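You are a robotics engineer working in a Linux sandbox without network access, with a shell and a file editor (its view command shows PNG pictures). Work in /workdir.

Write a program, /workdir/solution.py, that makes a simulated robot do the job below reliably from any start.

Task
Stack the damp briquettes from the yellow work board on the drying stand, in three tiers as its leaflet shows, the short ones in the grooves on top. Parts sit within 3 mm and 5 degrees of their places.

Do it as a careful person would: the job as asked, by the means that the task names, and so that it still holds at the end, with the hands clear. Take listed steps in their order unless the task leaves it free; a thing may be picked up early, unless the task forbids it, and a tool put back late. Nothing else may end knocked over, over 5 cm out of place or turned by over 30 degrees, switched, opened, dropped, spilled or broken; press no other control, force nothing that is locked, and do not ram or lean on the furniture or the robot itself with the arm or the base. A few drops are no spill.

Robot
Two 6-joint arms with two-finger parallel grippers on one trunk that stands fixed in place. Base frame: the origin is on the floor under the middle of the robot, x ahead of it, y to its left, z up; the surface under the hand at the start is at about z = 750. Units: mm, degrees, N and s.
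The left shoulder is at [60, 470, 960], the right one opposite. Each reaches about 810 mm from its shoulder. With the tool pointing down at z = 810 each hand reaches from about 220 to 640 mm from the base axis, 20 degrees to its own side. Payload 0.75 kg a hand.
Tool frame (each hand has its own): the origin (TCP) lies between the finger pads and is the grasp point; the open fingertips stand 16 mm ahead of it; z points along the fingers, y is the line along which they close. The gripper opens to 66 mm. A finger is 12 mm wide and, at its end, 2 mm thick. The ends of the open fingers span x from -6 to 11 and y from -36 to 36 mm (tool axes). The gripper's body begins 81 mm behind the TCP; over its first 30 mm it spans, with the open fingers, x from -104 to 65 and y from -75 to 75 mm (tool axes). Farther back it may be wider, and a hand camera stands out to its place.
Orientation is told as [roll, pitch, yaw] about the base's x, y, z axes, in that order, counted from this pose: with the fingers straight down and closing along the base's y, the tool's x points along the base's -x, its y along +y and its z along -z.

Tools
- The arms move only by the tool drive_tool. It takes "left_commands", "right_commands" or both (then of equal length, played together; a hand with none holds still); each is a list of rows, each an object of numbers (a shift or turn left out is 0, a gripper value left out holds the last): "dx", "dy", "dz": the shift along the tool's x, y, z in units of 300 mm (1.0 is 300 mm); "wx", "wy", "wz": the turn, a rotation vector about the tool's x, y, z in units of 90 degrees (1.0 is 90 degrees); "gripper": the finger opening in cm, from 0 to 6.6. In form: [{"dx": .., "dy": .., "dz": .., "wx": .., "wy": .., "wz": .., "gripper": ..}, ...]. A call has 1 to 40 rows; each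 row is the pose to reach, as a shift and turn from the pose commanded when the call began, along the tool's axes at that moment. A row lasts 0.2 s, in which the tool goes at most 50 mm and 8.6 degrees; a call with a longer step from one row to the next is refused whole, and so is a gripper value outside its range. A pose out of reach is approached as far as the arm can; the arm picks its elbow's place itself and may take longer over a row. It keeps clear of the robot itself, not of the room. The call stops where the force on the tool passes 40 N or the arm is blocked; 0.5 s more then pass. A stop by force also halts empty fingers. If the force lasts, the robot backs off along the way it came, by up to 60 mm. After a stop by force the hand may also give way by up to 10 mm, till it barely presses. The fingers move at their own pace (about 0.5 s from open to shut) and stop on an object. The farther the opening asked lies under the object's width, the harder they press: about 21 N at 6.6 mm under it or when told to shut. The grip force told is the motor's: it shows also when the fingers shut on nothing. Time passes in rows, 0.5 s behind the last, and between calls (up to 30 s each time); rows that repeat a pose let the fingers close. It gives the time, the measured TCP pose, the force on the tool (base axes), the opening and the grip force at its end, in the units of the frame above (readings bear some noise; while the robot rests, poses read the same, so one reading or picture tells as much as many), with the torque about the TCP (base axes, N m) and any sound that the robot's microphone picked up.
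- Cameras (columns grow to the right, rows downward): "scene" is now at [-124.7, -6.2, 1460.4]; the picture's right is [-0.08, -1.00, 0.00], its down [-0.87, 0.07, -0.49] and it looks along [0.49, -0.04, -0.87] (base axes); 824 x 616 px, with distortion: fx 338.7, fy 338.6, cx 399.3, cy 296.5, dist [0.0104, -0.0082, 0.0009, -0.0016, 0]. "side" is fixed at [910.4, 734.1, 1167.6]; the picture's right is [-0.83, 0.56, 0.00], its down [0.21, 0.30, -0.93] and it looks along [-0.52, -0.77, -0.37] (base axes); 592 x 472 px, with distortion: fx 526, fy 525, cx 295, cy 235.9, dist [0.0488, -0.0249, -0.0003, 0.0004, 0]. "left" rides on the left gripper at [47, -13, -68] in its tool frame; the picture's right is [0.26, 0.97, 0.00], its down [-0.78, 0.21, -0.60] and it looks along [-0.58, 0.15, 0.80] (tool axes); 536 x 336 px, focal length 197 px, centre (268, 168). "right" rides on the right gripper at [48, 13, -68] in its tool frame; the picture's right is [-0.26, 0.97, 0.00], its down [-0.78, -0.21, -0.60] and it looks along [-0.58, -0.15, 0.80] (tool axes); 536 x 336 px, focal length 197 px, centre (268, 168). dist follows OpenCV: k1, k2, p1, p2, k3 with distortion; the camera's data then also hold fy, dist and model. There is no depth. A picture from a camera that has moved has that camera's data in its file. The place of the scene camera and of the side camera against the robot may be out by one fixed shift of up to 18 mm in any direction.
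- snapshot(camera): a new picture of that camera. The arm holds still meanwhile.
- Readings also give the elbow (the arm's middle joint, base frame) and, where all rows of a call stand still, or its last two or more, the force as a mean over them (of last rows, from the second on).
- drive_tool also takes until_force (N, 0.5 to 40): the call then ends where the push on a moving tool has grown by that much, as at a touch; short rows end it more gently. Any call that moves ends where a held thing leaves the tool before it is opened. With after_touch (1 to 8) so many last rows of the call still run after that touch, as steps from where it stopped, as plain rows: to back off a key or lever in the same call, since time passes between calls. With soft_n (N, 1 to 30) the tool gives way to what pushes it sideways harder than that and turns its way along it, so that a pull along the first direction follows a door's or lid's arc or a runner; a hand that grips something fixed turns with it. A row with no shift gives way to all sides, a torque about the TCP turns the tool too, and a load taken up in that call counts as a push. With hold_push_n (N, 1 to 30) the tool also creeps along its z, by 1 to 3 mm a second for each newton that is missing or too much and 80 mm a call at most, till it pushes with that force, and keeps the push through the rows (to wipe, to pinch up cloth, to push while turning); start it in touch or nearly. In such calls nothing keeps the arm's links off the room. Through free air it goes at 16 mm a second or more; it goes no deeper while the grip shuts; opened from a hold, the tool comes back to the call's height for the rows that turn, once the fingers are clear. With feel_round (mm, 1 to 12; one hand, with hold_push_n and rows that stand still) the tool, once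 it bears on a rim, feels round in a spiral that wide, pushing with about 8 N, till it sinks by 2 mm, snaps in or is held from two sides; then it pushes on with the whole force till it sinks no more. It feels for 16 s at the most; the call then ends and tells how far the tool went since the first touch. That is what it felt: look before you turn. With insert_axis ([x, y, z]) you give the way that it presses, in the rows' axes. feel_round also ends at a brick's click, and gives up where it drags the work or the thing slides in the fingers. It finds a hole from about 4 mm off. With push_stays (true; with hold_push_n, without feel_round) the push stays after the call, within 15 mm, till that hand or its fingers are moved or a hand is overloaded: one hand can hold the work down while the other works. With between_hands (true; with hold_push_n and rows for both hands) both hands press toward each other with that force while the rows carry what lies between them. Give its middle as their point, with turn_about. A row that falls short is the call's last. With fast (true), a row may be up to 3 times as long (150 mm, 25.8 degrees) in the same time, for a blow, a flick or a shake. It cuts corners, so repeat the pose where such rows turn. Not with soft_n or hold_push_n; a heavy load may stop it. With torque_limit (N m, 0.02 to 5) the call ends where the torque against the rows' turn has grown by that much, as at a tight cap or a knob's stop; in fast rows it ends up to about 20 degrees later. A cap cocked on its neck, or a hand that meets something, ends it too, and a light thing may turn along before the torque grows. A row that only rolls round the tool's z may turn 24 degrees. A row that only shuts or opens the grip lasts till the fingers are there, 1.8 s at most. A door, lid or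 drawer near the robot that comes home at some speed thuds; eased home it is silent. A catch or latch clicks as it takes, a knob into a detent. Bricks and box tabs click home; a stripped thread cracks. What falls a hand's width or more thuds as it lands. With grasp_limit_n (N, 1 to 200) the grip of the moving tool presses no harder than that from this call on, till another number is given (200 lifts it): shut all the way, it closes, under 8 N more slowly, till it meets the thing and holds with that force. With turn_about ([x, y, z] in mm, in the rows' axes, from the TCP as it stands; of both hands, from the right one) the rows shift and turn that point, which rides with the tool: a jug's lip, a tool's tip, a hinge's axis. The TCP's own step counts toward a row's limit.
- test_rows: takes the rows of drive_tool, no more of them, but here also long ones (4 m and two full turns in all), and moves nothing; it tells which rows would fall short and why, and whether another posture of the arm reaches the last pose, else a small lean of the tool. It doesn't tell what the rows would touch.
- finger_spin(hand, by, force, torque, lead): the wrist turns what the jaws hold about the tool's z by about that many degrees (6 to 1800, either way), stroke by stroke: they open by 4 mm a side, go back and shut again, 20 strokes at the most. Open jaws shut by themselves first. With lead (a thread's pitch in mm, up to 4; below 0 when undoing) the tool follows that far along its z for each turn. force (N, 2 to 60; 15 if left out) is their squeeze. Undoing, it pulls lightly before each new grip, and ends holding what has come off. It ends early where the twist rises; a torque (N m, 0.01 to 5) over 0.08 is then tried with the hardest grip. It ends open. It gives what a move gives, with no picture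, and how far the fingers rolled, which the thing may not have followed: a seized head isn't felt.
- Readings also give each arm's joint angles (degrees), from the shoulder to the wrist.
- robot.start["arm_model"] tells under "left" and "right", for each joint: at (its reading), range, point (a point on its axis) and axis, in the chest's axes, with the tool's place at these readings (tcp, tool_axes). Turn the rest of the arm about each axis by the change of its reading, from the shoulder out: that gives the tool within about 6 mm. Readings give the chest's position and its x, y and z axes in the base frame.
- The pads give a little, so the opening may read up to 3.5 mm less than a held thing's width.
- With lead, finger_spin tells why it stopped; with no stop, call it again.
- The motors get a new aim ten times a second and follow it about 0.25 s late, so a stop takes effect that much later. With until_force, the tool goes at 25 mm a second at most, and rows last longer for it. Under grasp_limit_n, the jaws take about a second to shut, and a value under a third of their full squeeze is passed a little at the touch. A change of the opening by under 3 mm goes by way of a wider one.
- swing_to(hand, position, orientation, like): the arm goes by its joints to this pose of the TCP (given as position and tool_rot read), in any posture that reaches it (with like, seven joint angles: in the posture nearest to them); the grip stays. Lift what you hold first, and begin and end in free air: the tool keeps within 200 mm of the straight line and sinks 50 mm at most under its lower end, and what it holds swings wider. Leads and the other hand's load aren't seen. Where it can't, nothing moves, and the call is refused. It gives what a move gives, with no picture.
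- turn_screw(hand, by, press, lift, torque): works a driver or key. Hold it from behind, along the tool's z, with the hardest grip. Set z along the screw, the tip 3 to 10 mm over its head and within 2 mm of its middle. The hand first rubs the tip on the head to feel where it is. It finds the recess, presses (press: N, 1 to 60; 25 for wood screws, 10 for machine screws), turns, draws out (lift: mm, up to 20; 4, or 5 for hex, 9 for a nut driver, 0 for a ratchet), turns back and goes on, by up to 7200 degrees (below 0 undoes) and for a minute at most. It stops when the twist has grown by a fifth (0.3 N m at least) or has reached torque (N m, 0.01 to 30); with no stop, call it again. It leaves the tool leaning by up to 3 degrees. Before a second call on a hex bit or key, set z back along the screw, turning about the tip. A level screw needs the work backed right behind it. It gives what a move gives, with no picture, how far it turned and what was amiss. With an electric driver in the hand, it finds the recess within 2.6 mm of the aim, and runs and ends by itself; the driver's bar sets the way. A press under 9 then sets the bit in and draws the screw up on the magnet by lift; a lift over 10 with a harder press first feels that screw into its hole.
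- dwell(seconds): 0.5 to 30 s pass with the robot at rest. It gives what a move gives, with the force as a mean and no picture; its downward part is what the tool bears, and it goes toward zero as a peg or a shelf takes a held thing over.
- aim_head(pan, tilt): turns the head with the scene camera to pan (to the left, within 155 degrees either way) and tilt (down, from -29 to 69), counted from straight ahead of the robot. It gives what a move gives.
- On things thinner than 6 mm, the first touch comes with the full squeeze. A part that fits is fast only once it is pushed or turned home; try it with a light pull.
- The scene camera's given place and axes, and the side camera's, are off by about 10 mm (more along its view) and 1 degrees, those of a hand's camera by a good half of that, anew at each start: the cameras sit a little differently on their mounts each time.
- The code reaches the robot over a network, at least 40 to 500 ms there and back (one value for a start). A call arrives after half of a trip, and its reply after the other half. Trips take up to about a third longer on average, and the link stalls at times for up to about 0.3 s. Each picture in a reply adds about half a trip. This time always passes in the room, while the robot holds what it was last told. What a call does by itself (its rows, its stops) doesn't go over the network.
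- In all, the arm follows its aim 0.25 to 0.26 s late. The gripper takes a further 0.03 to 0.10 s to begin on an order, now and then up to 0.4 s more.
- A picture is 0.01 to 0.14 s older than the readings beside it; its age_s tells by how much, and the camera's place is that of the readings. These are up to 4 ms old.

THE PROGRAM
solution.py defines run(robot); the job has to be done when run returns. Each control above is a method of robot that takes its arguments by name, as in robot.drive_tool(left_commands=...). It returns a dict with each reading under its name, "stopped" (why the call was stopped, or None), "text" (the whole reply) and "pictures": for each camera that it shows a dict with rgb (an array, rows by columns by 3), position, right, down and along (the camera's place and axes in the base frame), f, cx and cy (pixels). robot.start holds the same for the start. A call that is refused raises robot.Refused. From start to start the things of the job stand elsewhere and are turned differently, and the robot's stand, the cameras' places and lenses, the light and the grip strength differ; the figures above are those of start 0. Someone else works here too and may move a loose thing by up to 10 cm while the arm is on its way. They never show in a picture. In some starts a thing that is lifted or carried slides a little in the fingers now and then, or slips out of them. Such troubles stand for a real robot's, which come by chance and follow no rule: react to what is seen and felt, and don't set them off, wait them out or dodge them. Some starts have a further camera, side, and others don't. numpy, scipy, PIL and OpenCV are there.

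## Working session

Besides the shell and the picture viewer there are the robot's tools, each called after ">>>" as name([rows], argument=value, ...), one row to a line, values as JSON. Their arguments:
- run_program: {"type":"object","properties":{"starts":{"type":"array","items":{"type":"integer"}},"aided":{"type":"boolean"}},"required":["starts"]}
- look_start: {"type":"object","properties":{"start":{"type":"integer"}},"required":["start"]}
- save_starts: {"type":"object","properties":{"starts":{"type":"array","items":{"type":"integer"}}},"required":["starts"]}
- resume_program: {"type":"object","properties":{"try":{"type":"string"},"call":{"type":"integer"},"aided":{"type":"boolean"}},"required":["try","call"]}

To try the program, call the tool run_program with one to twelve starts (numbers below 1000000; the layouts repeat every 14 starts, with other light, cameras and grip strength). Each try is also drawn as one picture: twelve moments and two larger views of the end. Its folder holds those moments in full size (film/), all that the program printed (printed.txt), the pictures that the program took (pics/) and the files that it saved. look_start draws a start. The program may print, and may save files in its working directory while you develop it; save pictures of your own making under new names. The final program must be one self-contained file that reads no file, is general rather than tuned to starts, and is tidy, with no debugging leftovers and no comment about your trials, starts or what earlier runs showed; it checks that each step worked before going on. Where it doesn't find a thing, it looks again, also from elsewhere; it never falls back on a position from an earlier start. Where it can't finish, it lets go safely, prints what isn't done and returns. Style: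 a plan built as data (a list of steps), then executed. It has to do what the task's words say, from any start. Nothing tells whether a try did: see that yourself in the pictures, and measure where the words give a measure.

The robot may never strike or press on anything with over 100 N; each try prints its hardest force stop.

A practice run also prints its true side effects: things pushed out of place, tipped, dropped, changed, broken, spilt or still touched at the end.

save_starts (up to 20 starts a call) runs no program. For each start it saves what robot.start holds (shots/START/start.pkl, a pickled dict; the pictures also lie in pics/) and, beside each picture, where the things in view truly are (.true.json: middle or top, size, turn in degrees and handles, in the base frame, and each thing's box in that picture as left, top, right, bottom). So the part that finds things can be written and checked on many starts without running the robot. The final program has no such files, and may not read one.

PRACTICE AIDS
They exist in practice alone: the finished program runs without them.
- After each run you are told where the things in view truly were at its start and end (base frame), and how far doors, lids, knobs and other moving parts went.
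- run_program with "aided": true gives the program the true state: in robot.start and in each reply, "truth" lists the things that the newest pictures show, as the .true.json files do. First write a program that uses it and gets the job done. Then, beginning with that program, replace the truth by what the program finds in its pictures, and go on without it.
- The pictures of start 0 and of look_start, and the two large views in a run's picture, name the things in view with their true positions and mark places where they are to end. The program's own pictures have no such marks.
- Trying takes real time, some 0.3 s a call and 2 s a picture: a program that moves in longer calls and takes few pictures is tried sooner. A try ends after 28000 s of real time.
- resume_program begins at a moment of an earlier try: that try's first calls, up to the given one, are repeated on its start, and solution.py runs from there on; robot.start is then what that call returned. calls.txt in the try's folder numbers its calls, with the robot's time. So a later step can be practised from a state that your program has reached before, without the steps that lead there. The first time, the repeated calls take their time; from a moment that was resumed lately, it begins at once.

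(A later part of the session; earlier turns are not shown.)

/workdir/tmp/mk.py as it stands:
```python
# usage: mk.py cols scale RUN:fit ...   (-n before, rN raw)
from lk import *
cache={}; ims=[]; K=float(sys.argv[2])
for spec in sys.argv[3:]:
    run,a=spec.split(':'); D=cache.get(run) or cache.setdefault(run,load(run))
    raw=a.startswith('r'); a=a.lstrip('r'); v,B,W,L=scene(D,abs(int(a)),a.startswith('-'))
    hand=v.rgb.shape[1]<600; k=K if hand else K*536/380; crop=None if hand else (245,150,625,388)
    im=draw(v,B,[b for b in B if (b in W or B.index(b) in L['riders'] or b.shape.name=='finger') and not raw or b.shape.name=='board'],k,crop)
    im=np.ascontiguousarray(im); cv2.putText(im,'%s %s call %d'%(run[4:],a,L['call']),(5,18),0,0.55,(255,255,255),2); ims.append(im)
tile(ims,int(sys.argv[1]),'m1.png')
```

View /workdir/tmp/m1.png

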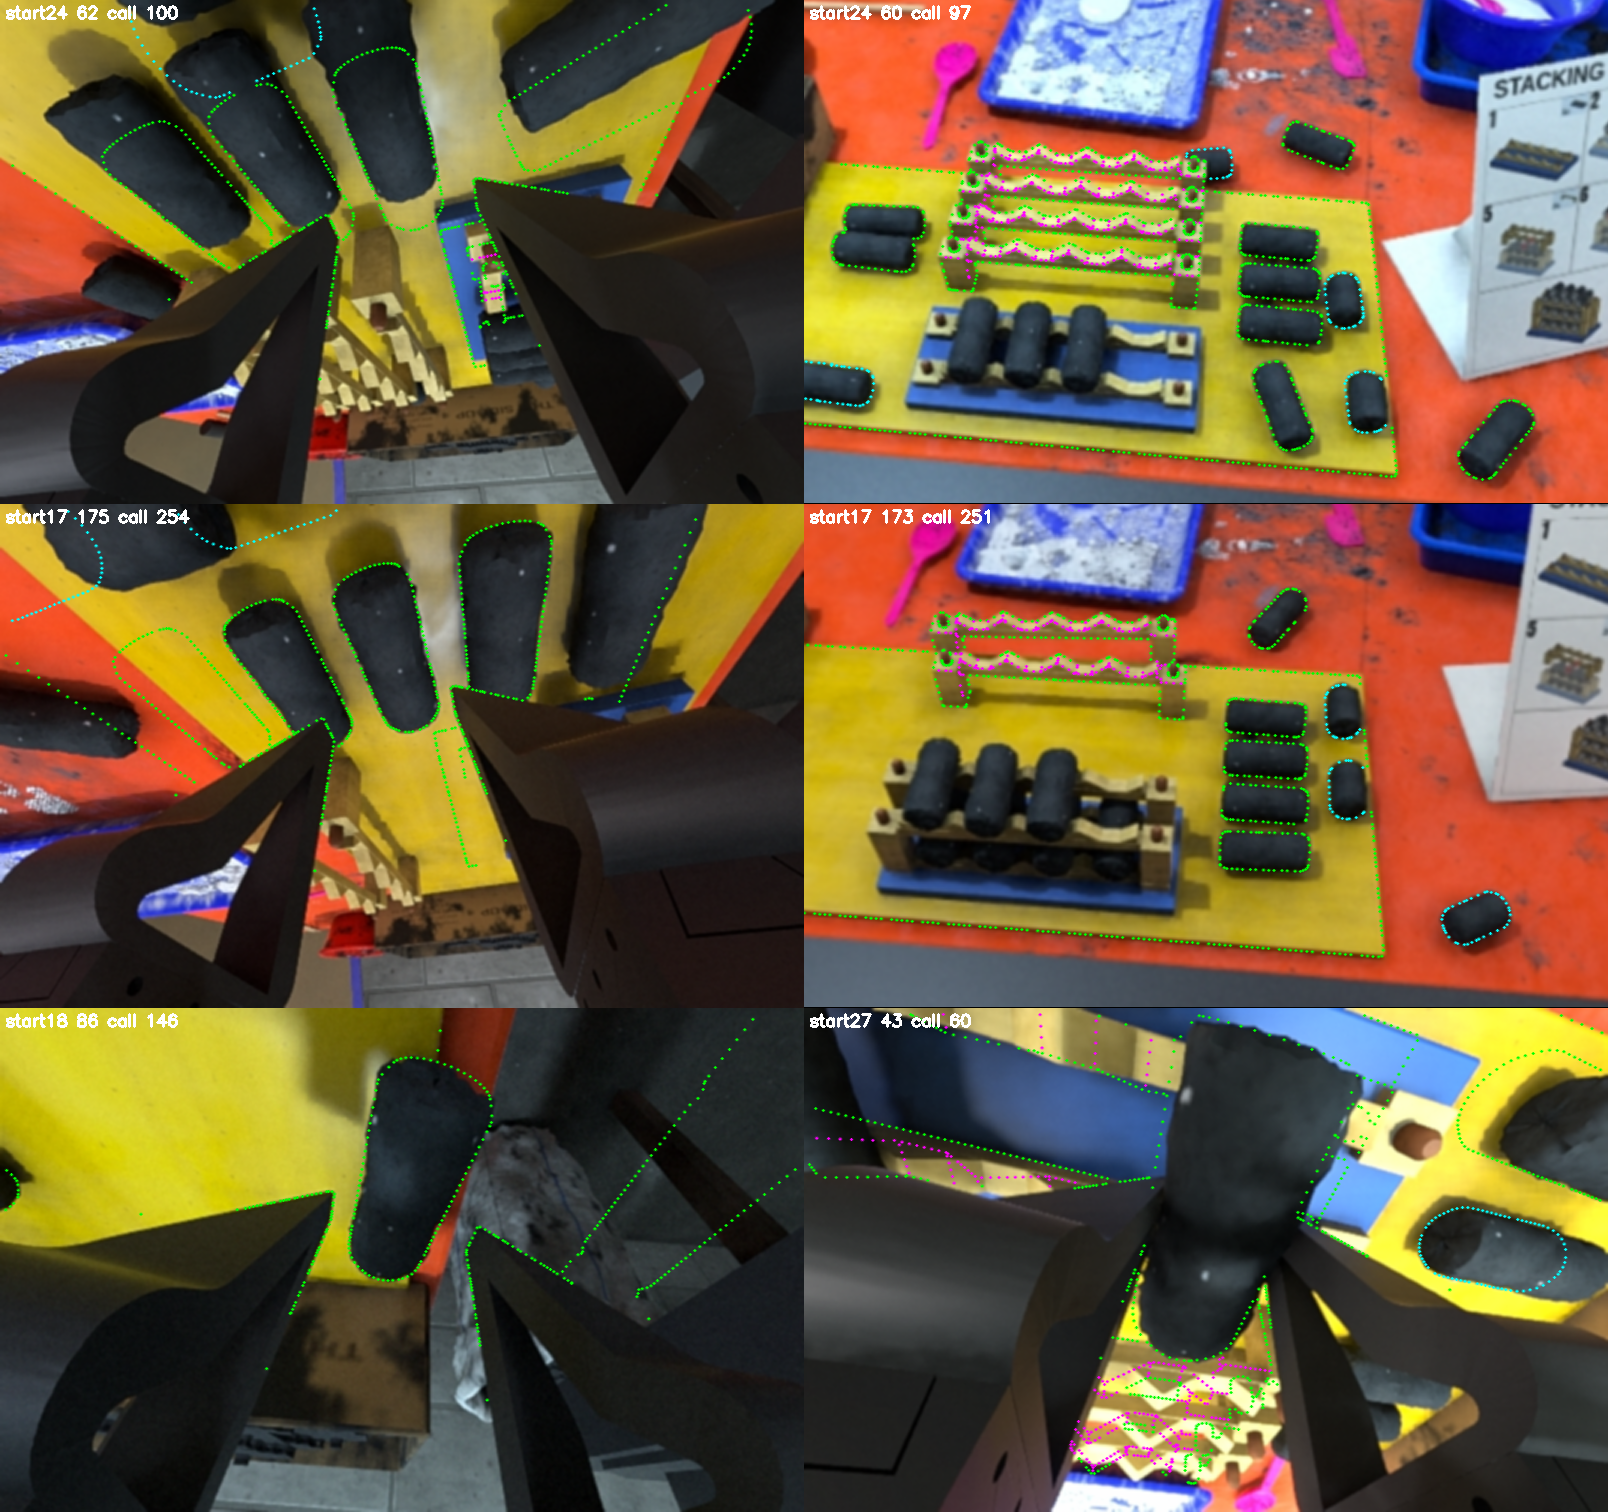

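```bash
cd /workdir && for s in 24 17 27 21; do echo == $s; sed -n "1,/^2[3-9] .*TAKE/p" runs/009_start$s/log.txt | grep "fit#\|PRINT" | tail -n +5 | cut -c1-210 | head -12; done
```

```text
== 24
10 27   fit#4 step -0.9 1.7 8.6 -0.0 0.0 0.0 | fi33/54 fi98/46 0.0s
12 29   fit#5 step -1.9 1.7 7.3 0.0 -0.0 0.1 | fi50/44 fi98/49 0.0s
14 32   fit#6 step -1.4 1.8 7.6 -0.0 0.0 0.1 | fi35/46 fi98/49 0.0s
16 34   fit#7 step -3.0 2.7 2.1 -0.0 -0.0 0.1 | fi60/48 fi100/46 0.0s
16 34   fit#8 step 11.6 -2.9 -0.4 -0.5 -0.4 5.2 | st87/382 bo100/59 ra94/240 ra94/163 0.6s
18 37   fit#9 step -0.0 0.0 0.1 0.0 0.0 0.0 | fi56/39 fi98/46 0.0s
18 37   fit#10 step 0.4 -0.2 -0.0 -0.0 0.1 -0.0 | st85/335 bo100/69 ra89/201 0.3s
23 52   fit#11 step -1.2 -0.5 -1.6 0.0 -0.0 0.0 | fi98/45 fi75/48 0.0s
23 52   fit#12 step 9.5 6.7 -8.0 0.8 -1.5 -1.8 | st51/456 bo80/50 ra53/194 0.5s
25 55   fit#13 step -0.1 -0.0 0.2 0.0 -0.0 0.0 | fi98/43 fi67/45 0.0s
25 55   fit#14 step 2.7 0.7 1.2 0.2 -0.6 -0.3 | st45/396 bo100/32 ra51/198 ra46/106 0.4s
28 64   fit#15 step 0.0 0.0 0.0 0.0 0.0 0.0 | ra92/108 ra86/146 ra86/126 ra78/98 lo100/42 lo100/30 lo97/34 lo92/38 lo100/42 lo100/36 lo94/36 lo93/30 lo100/28 lo100/24 lo89/35 lo100/21 sh100/24 sh96/24 sh100/18 
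== 17
10 27   fit#4 step 2.7 -1.1 -6.8 0.0 0.1 0.1 | fi38/48 fi98/45 0.0s
12 30   fit#5 step 1.7 -1.3 -7.7 -0.0 0.1 0.2 | fi66/41 fi98/41 0.0s
12 30   fit#6 step -21.4 8.1 -7.2 1.9 0.5 -6.2 | st85/398 bo98/60 ra93/239 ra94/154 ra94/112 0.8s
14 34   fit#7 step 0.6 0.3 -0.0 -0.0 0.0 0.0 | fi40/40 fi98/42 0.0s
16 36   fit#8 step 1.0 0.1 0.7 0.0 0.0 0.0 | fi36/47 fi96/45 0.0s
18 39   fit#9 step 0.1 0.1 -0.3 -0.0 0.0 0.0 | fi70/40 fi98/41 0.0s
18 39   fit#10 step 0.5 0.2 0.9 -0.0 -0.0 -0.1 | st86/346 bo100/72 ra91/188 0.2s
23 53   fit#11 step 3.8 0.5 -7.7 0.1 -0.0 0.1 | fi98/43 fi82/44 0.0s
23 53   fit#12 step 35.2 16.8 -12.3 1.0 2.2 -2.9 | st47/488 bo0/47 ra84/163 lo100/24 0.5s
25 56   fit#13 step -0.1 -0.0 0.5 0.0 -0.0 0.0 | fi98/41 fi71/34 0.0s
25 56   fit#14 step 0.0 -0.8 -0.5 0.1 -0.0 -0.0 | st31/424 bo3/39 ra72/194 ra89/96 0.4s
28 66   fit#15 step 0.0 0.0 0.0 0.0 0.0 0.0 | ra95/117 ra87/144 ra84/123 ra80/99 lo100/25 lo88/33 lo92/39 lo100/25 lo100/34 lo100/38 lo100/35 lo90/31 lo90/30 lo85/33 lo100/33 sh100/32 lo90/20 sh100/20 sh100/23 
== 27
7 15   fit#4 step 0.0 0.0 0.0 0.0 0.0 0.0 | ra73/126 0.0s
7 15   fit#5 step 0.0 0.0 0.0 0.0 0.0 0.0 | lo100/36 lo100/41 lo100/34 lo88/33 lo100/36 lo94/32 lo100/33 lo100/37 lo97/38 lo100/35 lo87/23 sh100/30 lo100/23 lo45/22 sh100/26 sh100/22 0.1s
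7 15   fit#6 step 0.0 0.0 0.4 -0.0 0.0 0.0 | st87/316 bo100/136 ra84/137 ra80/115 ra81/91 ra90/97 lo100/37 lo100/37 lo100/31 lo91/33 lo100/37 lo97/33 lo97/36 lo100/37 lo97/36 lo100/34 lo88/24 sh100/31 lo100/23 
10 33   fit#7 step -0.4 2.5 7.7 -0.0 -0.0 0.3 | fi81/54 fi96/48 0.0s
10 33   fit#8 step -0.8 13.3 -1.6 -3.3 0.7 -3.0 | st62/308 bo54/54 ra37/229 0.4s
12 36   fit#9 step -1.3 0.2 -1.1 0.0 -0.0 0.0 | fi62/42 fi89/46 0.0s
12 36   fit#10 step -1.7 0.5 -2.0 -0.4 0.4 -0.1 | st63/350 bo64/39 ra42/214 ra47/98 ra53/71 0.5s
17 52   fit#11 step 7.8 2.0 -0.7 -0.1 0.2 -0.4 | fi91/45 fi77/44 0.0s
17 52   fit#12 step 14.2 -17.5 -10.5 -0.8 -1.1 -0.7 | st85/334 bo100/44 ra92/213 0.4s
19 55   fit#13 step 1.0 0.6 -1.6 -0.0 0.0 -0.0 | fi95/41 fi61/31 0.0s
19 55   fit#14 step 0.9 -1.5 1.4 -0.1 -0.1 -0.0 | st90/345 bo100/35 ra92/206 ra93/102 0.4s
22 64   fit#15 step 0.0 0.0 0.0 0.0 0.0 0.0 | ra83/135 ra80/113 ra79/94 ra91/97 lo100/37 lo100/36 lo100/28 lo91/33 lo100/36 lo97/33 lo97/36 lo100/38 lo97/36 lo100/34 lo88/25 sh100/30 lo100/23 sh100/25 sh100/19 
== 21
11 28   fit#4 step -5.0 -1.7 10.2 -0.1 -0.2 0.6 | fi73/55 fi98/53 0.0s
11 28   fit#5 step -6.9 1.0 -5.0 0.0 0.2 1.2 | st81/346 bo95/65 ra91/239 0.5s
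13 31   fit#6 step -1.3 0.4 -1.8 -0.0 -0.0 0.0 | fi68/44 fi98/51 0.0s
13 31   fit#7 step -1.1 1.9 0.6 0.2 0.3 -0.0 | st95/353 bo98/47 ra93/204 ra90/99 ra93/65 0.5s
18 46   fit#8 step -3.2 -0.1 1.1 0.0 0.0 -0.5 | fi94/47 fi76/46 0.0s
18 46   fit#9 step 2.0 -0.2 -12.1 -1.1 -1.5 2.5 | st85/439 bo100/57 ra94/216 0.5s
20 50   fit#10 step 1.1 0.2 -0.2 0.0 0.0 -0.0 | fi98/43 fi76/45 0.0s
20 50   fit#11 step 1.0 -0.7 -0.0 0.1 -0.1 -0.1 | st89/394 bo100/32 ra92/195 ra95/111 0.4s
23 59   fit#12 step 0.0 0.0 0.0 0.0 0.0 0.0 | ra82/90 ra81/116 ra74/97 ra71/84 lo100/34 lo100/33 lo100/32 lo100/30 lo100/29 lo100/32 lo100/32 lo100/34 lo97/30 lo100/23 lo92/26 sh100/27 sh100/26 sh100/22 0.1s
23 59   fit#13 step 0.0 0.0 0.0 0.0 0.0 0.0 | sh73/15 0.0s
```

```bash
cd /workdir/tmp && export OMP_NUM_THREADS=1 OPENBLAS_NUM_THREADS=1; grep -h "TAKE\|PRINT\|SURVEY" ../runs/009_start24/log.txt | head -8 | cut -c1-120;  grep "fit#1[5-9] \|fit#2[0-4] " ../runs/009_start24/log.txt | cut -c1-200; python3 mk.py 2 1.5 009_start24:4 009_start24:7 009_start24:12 009_start17:12 009_start27:8 009_start24:17
```

```text
28 64 SURVEY [12, 3, 4] cpu 10
28 64 TAKE left long  266 341 776 hd -92  z 0.01 0.26 -0.97 grip 5.0 0.0 3.8 q -43 27 123 17 42 31
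30 70 PRINT first tier: the long briquette is not where it seemed to be
32 75 SURVEY [11, 5, 4] cpu 11
32 75 TAKE left long  323 340 776 hd -91  z 0.00 0.00 -1.00 grip 3.8 0.0 5.0 q -28 28 119 -0 34 58
52 110 SURVEY [10, 5, 4] cpu 14
52 110 TAKE left long  380 340 777 hd -90  z 0.00 -0.00 -1.00 grip 3.8 0.0 5.0 q -24 33 108 0 39 61
73 146 SURVEY [9, 5, 4] cpu 17
28 64   fit#15 step 0.0 0.0 0.0 0.0 0.0 0.0 | ra92/108 ra86/146 ra86/126 ra78/98 lo100/42 lo100/30 lo97/34 lo92/38 lo100/42 lo100/36 lo94/36 lo93/30 lo100/28 lo100/24 lo89/35 lo100/21 sh100/24 sh96/24
28 64   fit#16 step 0.0 0.0 0.0 0.0 0.0 0.0 | lo44/18 0.0s
30 70   fit#17 step 0.6 -1.6 -1.9 0.4 -0.2 -0.0 | st89/251 bo100/70 lo92/63 lo54/84 lo84/69 lo59/44 lo100/18 0.2s
30 70   fit#18 step 0.0 0.0 0.0 0.0 0.0 0.0 | lo55/86 0.0s
30 70   fit#19 step 0.0 0.0 0.0 0.0 0.0 0.0 | lo55/85 0.0s
30 70   fit#20 step 0.0 0.0 0.0 0.0 0.0 0.0 | sh21/67 0.0s
30 70   fit#21 step 0.0 0.0 0.0 0.0 0.0 0.0 | sh68/59 0.0s
32 75   fit#22 step 0.0 0.0 0.0 0.0 0.0 0.0 | ra93/107 ra85/147 ra87/126 ra78/98 lo100/42 lo100/30 lo100/34 sh61/31 lo100/42 lo100/38 lo97/34 lo93/30 lo100/28 lo100/24 lo91/35 lo100/21 sh100/23 sh96/2
32 75   fit#23 step 0.0 0.0 0.0 0.0 0.0 0.0 | sh90/20 0.0s
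34 80   fit#24 step 0.1 0.5 0.4 0.2 -0.1 -0.0 | st92/275 bo95/41 lo93/58 sh100/21 lo93/76 lo72/39 lo95/19 sh94/31 0.2s
```

View /workdir/tmp/m1.png

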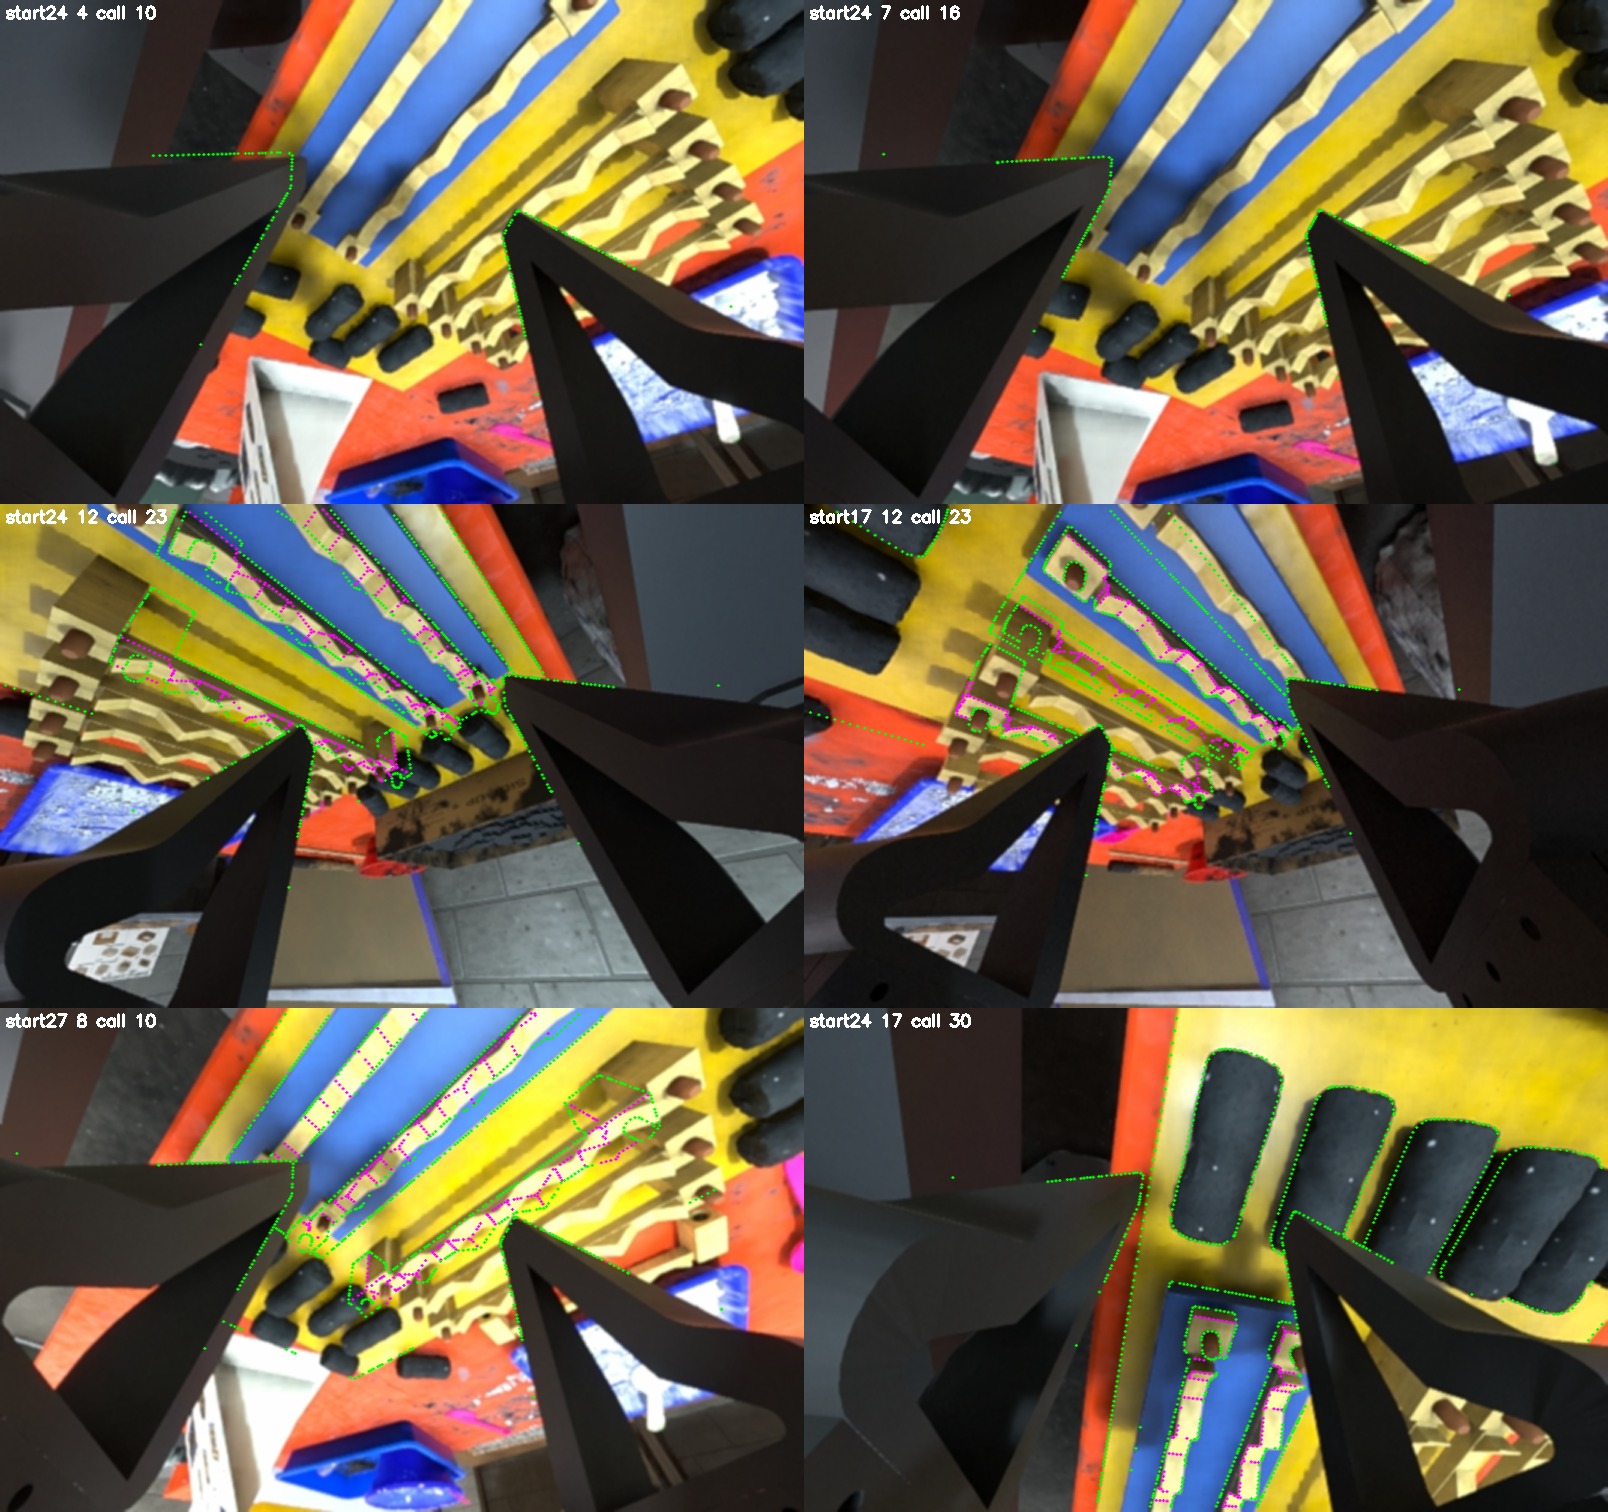

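```bash
cd /workdir && L(){ sed -n "/^$2 /,/^$3 /p" runs/$1/log.txt | grep -v "step 0.0 0.0 0.0 0.0 0.0 0.0" | cut -c1-165; }; L 009_start21 31 42 | head -24; echo;  L 009_start21 250 273 | grep -v drive | head -24
```

```text
31 75     drive l 5 miss -2.9 2.1 -8.2 0.1 1.1 0.2 dq -0.00 -3.24 -0.71 0.00 3.99 -0.01 err 0.25 0.95 0.06 -0.28 0.11 0.22 F 1 -0 -4
31 75 PUT left long  325 181 805 hd 1 place z 0.00 0.00 -1.00 grip 3.8 0.0 5.0 q -47 34 101 0 45 -49
32 80     drive l 17 miss 0.8 -0.3 0.3 0.0 0.1 0.0 dq -30.84 -16.92 22.41 0.34 -6.20 -108.41 err 0.08 0.11 -0.26 -0.04 0.22 0.06 F 1 0 1
33 80   fit#20 step -1.3 -1.0 -1.2 0.0 -0.2 0.1 | st93/199 bo100/10 ra96/73 ra96/62 ra84/51 lo96/48 lo93/84 0.4s
33 80    inhand 4.3 0.6 2.7 axis -0.999 0.006 0.033 up -0.03 0.00 -1.00 w 33.3
34 83     drive l 4 miss -0.8 0.0 0.7 -0.2 -0.1 0.2 dq -0.80 2.65 2.51 1.78 -6.39 -1.78 err -0.03 -0.28 0.31 -0.13 -0.26 -0.14 F 1 -1 2
35 84     drive l 1 miss 1.7 -0.9 0.8 -0.2 -0.1 -0.0 dq 0.04 0.40 -0.04 0.14 -0.40 0.12 err 0.13 0.03 -0.26 -0.12 -0.03 0.24 F -1 1 3
36 86     drive l 1 miss 1.3 -0.5 0.8 -0.2 -0.2 -0.1 dq -0.10 0.08 0.08 0.00 0.28 -0.10 err 0.10 -0.08 -0.06 -0.03 -0.16 0.22 F 2 -1 4
37 87     drive l 1 miss -0.6 1.1 0.9 0.3 0.2 -0.1 dq -0.09 0.08 0.06 0.00 0.17 -0.18 err 0.04 -0.13 -0.02 0.02 0.48 0.11 F 0 0 4
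38 87   fit#31 step -0.1 -0.3 -0.5 0.0 0.0 0.0 | st97/157 ra92/99 ra94/45 ra96/21 lo85/26 lo97/37 0.2s
38 87    inhand 4.3 0.8 2.8 axis -0.999 0.001 0.046 up -0.05 0.00 -1.00 w 32.9
39 89    grip (40.9,) 41.1 0.0
40 91     drive l 6 miss -0.6 0.3 2.5 -0.2 -0.3 -0.0 dq -0.14 -5.06 -1.58 -0.18 6.66 0.14 err -0.08 -0.57 0.32 0.12 -0.11 -0.14 F 1 -1 -4
41 91   fit#33 step -0.1 -0.2 -0.0 -0.0 -0.0 0.0 | st96/310 bo100/19 ra90/103 ra90/65 ra89/49 lo97/60 lo100/82 lo93/75 lo100/16 0.5s
41 91 PRINT first tier: the long briquette does not sit in its place
42 97     drive l 19 miss -1.3 -1.8 3.7 0.4 -0.7 0.3 dq 84.78 -36.75 -4.69 -1.93 43.08 87.79 err -0.08 -0.87 -0.00 -0.09 0.07 -0.39 F 0 1 -2

252 475   fit#219 step 0.4 0.4 0.1 -0.0 0.1 0.0 | st94/76 bo88/8 RA87/142 RA95/106 ra95/70 LO70/20 lo100/37 LO100/17 lo92/72 LO81/21 LO80/20 0.3s
252 475    inhand 4.4 -0.9 3.5 axis -0.989 -0.029 0.147 up -0.15 -0.00 -0.99 w 31.8
256 479   fit#221 step 0.4 0.1 -0.1 0.0 0.1 -0.0 | st88/74 bo96/25 RA89/148 RA96/101 ra90/79 LO86/21 lo100/35 LO95/22 lo99/72 LO84/19 LO95/21 0.3s
256 479    inhand 4.3 -1.1 3.1 axis -0.983 -0.025 0.181 up -0.18 -0.00 -0.98 w 31.8
260 484   fit#223 step 0.3 0.1 -0.2 0.0 0.0 0.0 | st94/65 bo100/18 RA91/135 RA95/103 ra96/76 LO78/23 lo100/36 LO100/17 lo99/71 LO86/22 LO95/21 0.3s
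260 484    inhand 4.1 -1.2 2.9 axis -0.978 -0.021 0.206 up -0.21 -0.00 -0.98 w 31.8
264 489   fit#234 step 0.4 -0.0 -0.0 0.0 0.0 0.0 | st93/55 bo87/15 RA92/126 RA95/107 ra94/62 LO91/22 lo100/37 LO100/17 lo100/65 LO83/18 LO100/23 0.3s
264 489    inhand 4.0 -1.4 2.6 axis -0.972 -0.013 0.237 up -0.24 -0.00 -0.97 w 31.8
268 493   fit#236 step 0.3 0.2 -0.1 -0.0 0.0 0.0 | st91/50 bo93/15 RA87/119 RA94/105 ra94/52 LO83/24 lo100/35 LO100/14 lo98/63 LO78/18 LO83/18 0.3s
268 493    inhand 3.8 -1.6 2.0 axis -0.964 -0.006 0.265 up -0.26 -0.00 -0.96 w 31.8
272 498   fit#238 step 0.2 0.1 -0.0 0.0 0.0 0.1 | st85/49 bo92/13 RA90/123 RA94/102 ra91/46 LO86/21 lo100/36 LO92/13 lo100/57 LO82/17 LO89/18 0.2s
272 498    inhand 3.7 -1.7 1.9 axis -0.960 -0.002 0.279 up -0.28 -0.00 -0.96 w 31.8
272 498 PRINT second tier: the long briquette could not be brought home
274 507 SCENE
275 507 SURVEY [7, 3, 2] cpu 52
275 507 PUT right long  328 19 860 hd 1 place z 0.28 0.20 -0.94 grip 3.0 1.7 2.9 q 65 49 63 -14 52 71
278 517   fit#242 step 1.3 0.5 -0.2 0.0 0.1 -0.0 | st92/66 bo93/14 RA90/125 RA95/125 LO76/21 lo100/32 LO88/26 lo100/72 LO89/19 LO95/19 0.6s
278 517    inhand 3.7 -1.8 2.2 axis -0.964 0.001 0.267 up -0.27 -0.00 -0.96 w 31.8
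283 523   fit#244 step 0.4 0.1 -0.1 0.0 -0.0 0.0 | st86/48 bo100/13 RA91/122 RA94/101 ra88/45 LO90/20 lo100/33 LO100/13 lo100/58 LO93/15 LO83/18 0.3s
283 523    inhand 3.7 -1.8 2.0 axis -0.959 0.001 0.283 up -0.28 -0.00 -0.96 w 31.8
284 525    grip (39.8,) 40.0 0.0
286 527   fit#246 step 0.0 -0.0 -0.0 -0.0 0.0 -0.0 | st96/58 bo95/22 RA91/148 RA91/168 LO81/21 lo97/34 LO87/23 lo100/79 LO90/20 LO100/23 lo90/68 0.6s
286 527 PLACED LO -1.2 -0.6 1.5 1.4d lags -0.27 0.56 -0.00 0.08 -0.20 -0.15 0.14 2.05 0.91 0.15 0.33 -0.12
288 537 SCENE
```

```bash
cd /workdir && for s in 14 15 20; do echo == $s; grep -B2 "PRINT.*not sit" runs/009_start$s/log.txt | grep "fit#\|drive" | grep -v "step 0.0 0.0 0.0 0.0 0.0 0.0" | grep fit | cut -c1-170; done; grep -h PLACED runs/009_start{14,15,20}/log.txt | sed 's/lags.*//' | awk '{printf "%s | ", $0} NR%3==0 {print ""}' | sed 's/PLACED//g'
```

```text
== 14
243 417   fit#145 step 0.3 0.0 0.0 0.0 0.0 -0.0 | st96/65 bo100/55 RA95/120 RA99/40 LO100/44 LO62/8 LO97/33 lo100/75 LO88/25 LO100/9 lo98/88 LO79/47 0.6s
435 755   fit#310 step 0.1 0.1 0.1 -0.0 0.0 0.0 | st95/22 bo100/66 RA90/54 RA88/13 RA94/144 LO49/43 lo73/67 LO75/12 LO88/8 LO93/29 LO87/38 0.6s
494 871   fit#367 step -0.0 -0.1 -0.0 -0.0 0.0 -0.0 | st94/43 bo100/37 RA98/70 RA92/44 RA91/10 RA93/98 LO82/44 LO92/25 LO88/16 LO82/17 LO78/50 LO94/33 LO92/12 LO95/43 lo9
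== 15
201 348   fit#109 step -0.0 0.1 -0.2 0.1 -0.0 0.0 | st93/58 bo100/18 RA94/98 RA95/138 LO71/14 LO67/24 LO91/23 lo91/74 lo100/80 LO100/28 lo100/32 LO80/10 0.5s
222 385   fit#122 step 0.0 0.1 0.2 -0.1 0.0 0.0 | st93/61 bo100/29 RA91/77 RA93/132 LO44/32 LO67/24 lo78/91 LO81/43 LO69/35 0.5s
265 457   fit#147 step 0.2 -0.1 0.1 0.0 0.0 0.0 | st93/55 bo100/18 RA94/103 RA96/96 LO73/15 LO76/25 LO96/28 lo100/82 LO100/12 lo93/71 LO90/10 0.5s
310 535   fit#173 step 0.0 -0.1 -0.1 -0.0 -0.0 0.0 | st96/53 bo100/30 RA96/51 RA94/72 LO67/24 LO87/38 lo97/39 LO94/50 LO79/24 lo72/92 LO47/17 0.5s
409 695   fit#248 step -0.0 0.3 -0.1 0.0 0.0 0.0 | st97/15 bo100/35 RA93/113 RA79/20 RA93/163 RA97/23 LO100/21 lo100/56 LO100/22 LO80/10 LO100/13 lo91/64 0.6s
430 733   fit#261 step -0.0 0.1 0.0 -0.0 0.0 0.0 | st100/27 bo100/69 RA87/97 RA92/100 RA91/25 LO62/16 LO75/12 LO33/9 LO100/11 lo88/90 0.4s
529 909   fit#364 step -0.0 0.1 0.3 -0.0 -0.0 -0.0 | bo100/11 RA97/144 RA87/10 RA91/27 LO93/29 LO95/41 lo86/59 LO88/17 LO100/10 0.6s
== 20
456 728   fit#309 step -0.1 0.1 0.0 -0.0 -0.0 -0.0 | st90/33 bo100/54 RA84/46 RA95/125 RA89/11 RA93/40 lo96/73 LO82/11 LO80/20 LO91/47 LO89/18 LO95/21 LO95/19 LO87/31 LO8
44 86  LO -0.1 -0.1 0.8 1.5d  | 62 118  LO -0.1 -0.3 1.2 1.5d  | 83 152  LO -0.2 0.3 1.7 0.6d  | 
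105 190  LO -1.2 0.5 1.5 0.6d  | 128 229  RA 0.0 0.0 0.0 0.0d  | 150 265  RA 0.0 0.0 0.0 0.0d  | 
173 302  LO -0.5 0.4 1.4 1.2d  | 192 336  LO -0.2 1.5 0.2 0.7d  | 217 375  LO -1.0 -0.4 1.2 1.3d  | 
266 457  LO 1.3 -0.0 1.9 1.9d  | 292 504  RA -0.0 0.0 0.0 0.0d  | 316 542    | 
343 585  RA 0.0 0.0 0.0 0.0d  | 366 626  LO -1.5 -0.2 1.5 0.8d  | 391 669  LO 0.4 0.4 0.3 1.2d  | 
413 714    | 453 785  LO -1.8 -0.1 0.7 1.6d  | 471 828    | 
513 905  LO -1.7 -0.4 1.3 0.7d  | 43 88  LO -0.1 -0.1 0.7 0.3d  | 64 123  LO 0.9 -0.7 1.7 0.2d  | 
83 156  LO 0.0 0.5 0.8 0.3d  | 108 197  LO 0.1 -0.9 1.6 0.3d  | 135 238  RA 0.0 0.0 -0.0 0.0d  | 
159 276  RA 0.0 0.0 -0.0 0.0d  | 179 311  LO -0.5 -0.6 0.8 0.3d  | 241 417  LO 0.6 -0.6 1.3 0.4d  | 
286 494  LO -0.2 -0.1 1.4 0.6d  | 332 571  LO 1.4 -0.0 0.6 0.8d  | 356 610  RA -0.0 -0.0 -0.0 0.0d  | 
381 648  RA -0.0 0.0 -0.0 0.0d  | 449 764  LO 1.1 -0.2 1.1 0.5d  | 481 816  LO -0.1 -0.2 2.2 2.6d  | 
506 862  LO 0.4 0.3 1.1 0.9d  | 549 945  LO 0.9 -0.9 1.8 0.6d  | 580 1004    | 
616 1069    | 638 1108  SH 0.6 -0.7 -0.3 0.3d  | 668 1165    | 
694 1206  SH 0.1 -0.0 -0.2 0.6d  | 38 82  LO -0.9 -0.7 1.1 0.6d  | 60 117  LO 0.2 -0.3 1.9 2.3d  | 
85 157  LO 0.2 0.4 1.6 0.2d  | 107 192  LO -0.5 -0.6 1.6 0.7d  | 135 234  RA 0.0 -0.0 0.0 0.0d  | 
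160 272  RA 0.0 -0.0 0.0 0.0d  | 190 316  LO 1.0 0.2 1.7 0.9d  | 210 351  LO 0.6 -0.6 1.8 0.5d  | 
230 384  LO -0.5 -0.4 0.6 0.2d  | 271 440  LO 0.0 -0.6 0.8 1.3d  | 295 479  RA 0.0 0.0 0.0 0.0d  | 
319 516    | 343 554  RA 0.0 -0.0 0.0 0.0d  | 363 589  LO 1.0 -0.7 2.0 1.1d  | 
393 634  LO 0.7 0.4 1.2 0.6d  | 417 674  LO -0.6 0.4 1.0 0.7d  | 479 766  LO 1.1 0.5 1.7 0.2d  | 
508 808  SH 1.3 0.6 0.7 0.3d  | 534 849  SH 1.3 0.0 0.2 0.2d  | 569 911    | 
598 956  SH -0.4 -1.1 1.3 0.6d  | 
```

```bash
cd /workdir && L(){ sed -n "/^$2 /,/^$3 /p" runs/$1/log.txt | grep -v "step 0.0 0.0 0.0 0.0 0.0 0.0" | cut -c1-${4:-165}; }; L 009_start14 516 549 230 | grep -v "SCENE" | tail -32; echo; L 009_start20 482 509 | grep -v "drive\|SCENE"
```

```text
left_gripper_width: 43.0
left_finger_force: 0.0
left_joint angles: [-37.2, -21.8, 0.0, 107.2, 0.3, 93.8, -37.4]
left_elbow: [15.1, 436.1, 1261.0]
right_position: [244.4, -190.3, 777.7]
right_tool_rot: [1.1, -13.6, 52.0]
right_wrist_force: [0.8, -0.6, 2.9]
right_wrist_torque: [0.02, -0.27, 0.17]
right_gripper_width: 54.5
right_finger_force: 16.1
right_joint angles: [56.6, 15.8, 0.0, 134.4, -0.1, 16.2, 4.5]
right_elbow: [136.9, -354.1, 1231
545 967 PRINT Stopped: it found no way there; nothing moved. Not done: middle groove, outer grooves.
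545 967 PUT right short 524 -99 776 hd 120  z 0.32 0.26 -0.91 grip -0.6 -0.3 5.2 q 40 60 61 -4 35 15
546 974 STOP clock: 974.0
left_position: [256.1, 617.6, 1085.1]
left_tool_rot: [0.3, -0.8, -0.2]
left_wrist_force: [-0.9, -0.1, -0.4]
left_wrist_torque: [0.05, -0.05, 0.02]
left_gripper_width: 43.0
left_finger_force: 0.1
left_joint angles: [-37.2, -21.8, 0.0, 107.2, 0.2, 93.9, -37.4]
left_elbow: [15.1, 436.1, 1261.0]
right_position: [341.3, -205.4, 780.2]
right_tool_rot: [8.8, -9.3, 71.7]
right_wrist_force: [6.1, 2.6, 1.4]
right_wrist_torque: [-0.09, -0.09, 0.11]
right_gripper_width: 54.5
right_finger_force: 16.6
right_joint angles: [36.8, 25.5, 0.0, 114.7, 20.1, 39.0, -51.2]
right_elbow: [205.9, -359.8, 1
548 978 PRINT the right arm was stopped: stopped in row 11 (right hand): the force on the tool passed its limit at 40 N (the readings are from after the stop); the commanded pose is now the measured one

482 773 SURVEY [0, 3, 0] cpu 79
482 773 TAKE right short 418 -238 777 hd 2  z 0.00 0.00 -1.00 grip 0.0 3.8 6.0 q 32 41 93 2 46 -59
485 780   fit#325 step 0.3 -0.2 0.1 -0.0 0.1 0.0 | st95/69 bo100/124 sh91/57 sh89/63 0.3s
487 782   fit#330 step -0.1 -0.2 0.0 0.0 -0.0 0.1 | st98/66 bo100/86 LO38/8 sh84/58 sh79/70 0.2s
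490 787    grip (0, 16) 54.2 16.2
491 789 PUT right short 324 66 939 hd 1 place z -0.01 0.41 -0.91 grip 0.0 3.8 6.0 q 59 46 52 16 62 -36
493 793   fit#331 step -0.6 0.6 -0.3 -0.0 -0.0 0.0 | bo100/47 RA95/15 RA95/14 LO79/52 LO82/33 0.3s
493 793    inhand 3.8 0.0 6.0 axis -0.000 -1.000 -0.000 up 0.00 -0.00 -1.00 w 54.2
498 798   fit#342 step -0.3 -0.0 0.1 -0.0 -0.0 0.0 | bo100/44 LO71/48 0.3s
498 798    inhand 4.7 -0.0 5.8 axis -0.000 -1.000 -0.000 up 0.00 0.00 -1.00 w 54.2
502 802   fit#344 step 0.0 -0.0 -0.1 0.0 0.0 -0.0 | bo100/45 LO76/49 LO36/11 0.3s
502 802    inhand 4.4 -0.1 5.2 axis -0.000 -1.000 -0.000 up -0.00 0.00 -1.00 w 54.2
505 804   fit#346 step -0.0 0.0 0.1 -0.0 0.0 0.0 | bo100/43 LO69/49 LO33/9 0.2s
505 804    inhand 4.9 -0.1 5.6 axis -0.001 -1.000 -0.001 up -0.00 0.00 -1.00 w 54.2
506 806    grip (62.2,) 62.2 0.2
508 808   fit#348 step 0.0 0.1 -0.3 -0.0 0.0 0.0 | bo100/53 LO78/49 LO97/32 LO100/8 sh90/10 0.4s
508 808 PLACED SH 1.3 0.6 0.7 0.3d lags -0.28 0.63 0.14 -0.26 -0.04 -0.19 0.10 2.39 0.40 -0.10 0.37 0.37
511 816 SURVEY [0, 2, 0] cpu 82
511 816 TAKE right short 524 -236 777 hd 0  z 0.00 -0.21 -0.98 grip 0.0 3.8 6.0 q 30 60 58 -9 69 -55
514 823   fit#351 step -0.3 -0.0 0.3 -0.0 -0.0 0.0 | st100/14 bo100/88 sh100/63 0.1s
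516 825   fit#356 step -0.1 -0.1 0.2 -0.0 -0.0 0.0 | bo100/76 sh94/72 0.1s
519 830    grip (0, 16) 54.2 16.2
520 831 PUT right short 324 12 939 hd 1 place z -0.00 0.21 -0.98 grip 0.0 3.8 6.0 q 58 43 55 9 72 -33
522 835   fit#357 step -0.5 0.1 -0.1 -0.0 -0.0 -0.0 | bo100/53 RA79/13 RA96/18 LO100/27 LO80/54 0.5s
522 835    inhand 3.8 -0.0 4.7 axis -0.000 -1.000 -0.000 up -0.00 0.00 -1.00 w 54.2
527 841   fit#368 step 0.1 -0.0 -0.1 -0.0 0.0 0.0 | bo100/41 RA91/11 LO64/59 LO33/9 0.4s
527 841    inhand 3.8 -0.0 3.5 axis -0.002 -1.000 -0.001 up 0.00 0.00 -1.00 w 54.2
531 845   fit#370 step -0.1 -0.0 -0.1 -0.0 -0.0 0.0 | bo100/41 RA94/16 LO58/50 LO38/8 0.4s
531 845    inhand 3.9 0.0 3.7 axis -0.001 -1.000 -0.001 up 0.00 0.00 -1.00 w 54.2
532 847    grip (62.2,) 62.2 0.1
534 849   fit#372 step 0.2 -0.1 -0.3 -0.0 0.0 0.0 | bo100/53 RA100/20 LO92/38 LO90/51 LO100/26 sh78/9 0.6s
534 849 PLACED SH 1.3 0.0 0.2 0.2d lags -0.62 0.54 0.21 -0.41 -0.16 -0.02 0.08 2.18 0.75 -0.01 0.66 0.26
537 856 SURVEY [0, 1, 0] cpu 86
537 856 TAKE right short 269 -320 767 hd 51  z -0.16 0.13 -0.98 grip 0.0 3.8 6.0 q 25 25 129 23 33 46
539 861   fit#375 step -0.2 -0.9 0.5 0.1 -0.0 -0.0 | bo100/25 sh100/66 0.1s
541 863   fit#380 step 0.0 0.1 0.5 -0.0 0.0 -0.0 | bo90/20 sh97/69 0.1s
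546 870    grip (0, 16) 54.2 15.9
547 872 PUT right short 323 120 939 hd 1 place z -0.01 0.54 -0.84 grip 0.0 3.8 6.0 q 61 52 45 21 56 -37
550 879   fit#381 step 0.2 0.3 0.1 -0.1 0.0 0.0 | bo100/39 LO58/26 LO64/25 SH78/9 0.3s
550 879    inhand 3.8 0.0 6.0 axis -0.000 -1.000 -0.000 up -0.00 -0.00 -1.00 w 54.2
555 884   fit#392 step -0.0 0.1 0.1 0.0 -0.0 0.0 | SH71/14 0.2s
555 884    inhand 3.8 0.0 6.0 axis -0.000 -1.000 -0.000 up -0.00 -0.00 -1.00 w 54.2
555 884 PRINT outer grooves: it is not clear how the short briquette sits in the hand
558 893 SURVEY [0, 1, 0] cpu 89
558 893 PUT right short 457 26 776 hd 1  z -0.00 0.41 -0.91 grip 0.0 3.8 6.0 q 45 68 42 23 54 -55
561 903   fit#404 step -0.2 0.0 -0.2 -0.1 -0.0 0.0 | st92/50 bo100/24 LO80/10 0.3s
561 903    inhand 5.3 0.1 5.0 axis 0.012 -1.000 0.005 up 0.00 -0.00 -1.00 w 54.2
566 908   fit#406 step -0.1 -0.1 -0.2 0.0 0.0 -0.0 | st91/32 bo100/16 0.2s
566 908    inhand 5.4 0.1 4.8 axis 0.013 -1.000 0.009 up 0.00 -0.01 -1.00 w 54.2
567 910    grip (62.2,) 62.2 0.0
569 911   fit#408 step -0.2 0.2 -0.2 -0.1 -0.0 0.1 | st90/62 bo100/27 LO88/8 sh97/72 0.4s
569 911 PLACED  lags -0.18 0.90 -1.18 -0.24 0.15 -0.79 -0.03 3.00 0.46 -0.07 0.70 0.04
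572 920 SURVEY [0, 1, 0] cpu 93
572 920 TAKE left short 457 28 777 hd 1  z -0.00 -0.41 -0.91 grip 0.0 3.8 6.0 q -43 64 52 -25 52 57
575 927   fit#411 step -0.4 0.1 0.1 0.0 0.1 0.0 | st95/59 bo100/70 RA94/13 LO77/31 sh88/65 0.4s
577 930   fit#416 step 0.0 0.2 0.1 0.0 0.0 -0.0 | st100/47 bo100/58 LO93/15 sh81/70 0.3s
580 934    grip (0, 16) 54.2 16.2
581 936 PUT left short 323 120 939 hd 1 place z 0.00 0.00 -1.00 grip 0.0 3.8 6.0 q -53 31 74 -2 77 33
583 940   fit#417 step -0.0 0.3 -0.5 0.1 0.0 -0.0 | bo100/75 RA78/23 LO94/18 LO100/23 LO91/65 0.6s
583 940    inhand 4.6 -0.0 6.2 axis -0.001 -1.000 -0.000 up 0.00 0.00 -1.00 w 54.2
588 946   fit#419 step 0.0 -0.0 -0.2 0.0 -0.0 -0.0 | bo100/60 RA89/9 RA91/19 LO80/30 LO57/14 LO93/14 LO70/57 SH73/15 0.4s
588 946    inhand 4.9 -0.1 6.0 axis -0.001 -1.000 -0.000 up -0.00 0.00 -1.00 w 54.2
592 950   fit#430 step 0.1 -0.0 -0.1 0.0 -0.0 -0.0 | bo100/57 RA100/8 RA91/17 LO78/32 LO57/14 LO88/16 LO62/55 SH88/16 0.4s
592 950    inhand 4.7 -0.2 5.7 axis -0.002 -1.000 0.000 up -0.00 -0.00 -1.00 w 54.2
595 953   fit#432 step -0.1 0.0 0.0 0.0 -0.0 0.0 | bo100/58 RA82/16 LO77/31 LO54/13 LO77/13 LO67/58 SH100/17 0.4s
595 953    inhand 4.7 -0.3 5.5 axis -0.002 -1.000 0.000 up -0.00 -0.00 -1.00 w 54.2
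596 954    grip (62.2,) 62.2 0.1
598 956   fit#434 step 0.2 0.3 -0.2 0.0 0.0 -0.0 | bo99/89 RA93/19 LO100/26 LO100/24 LO100/32 sh100/8 LO91/57 SH92/13 0.6s
598 956 PLACED SH -0.4 -1.1 1.3 0.6d lags -0.16 -0.62 0.06 0.33 -0.44 -0.42 0.73 1.84 0.93 0.35 0.05 0.28
```

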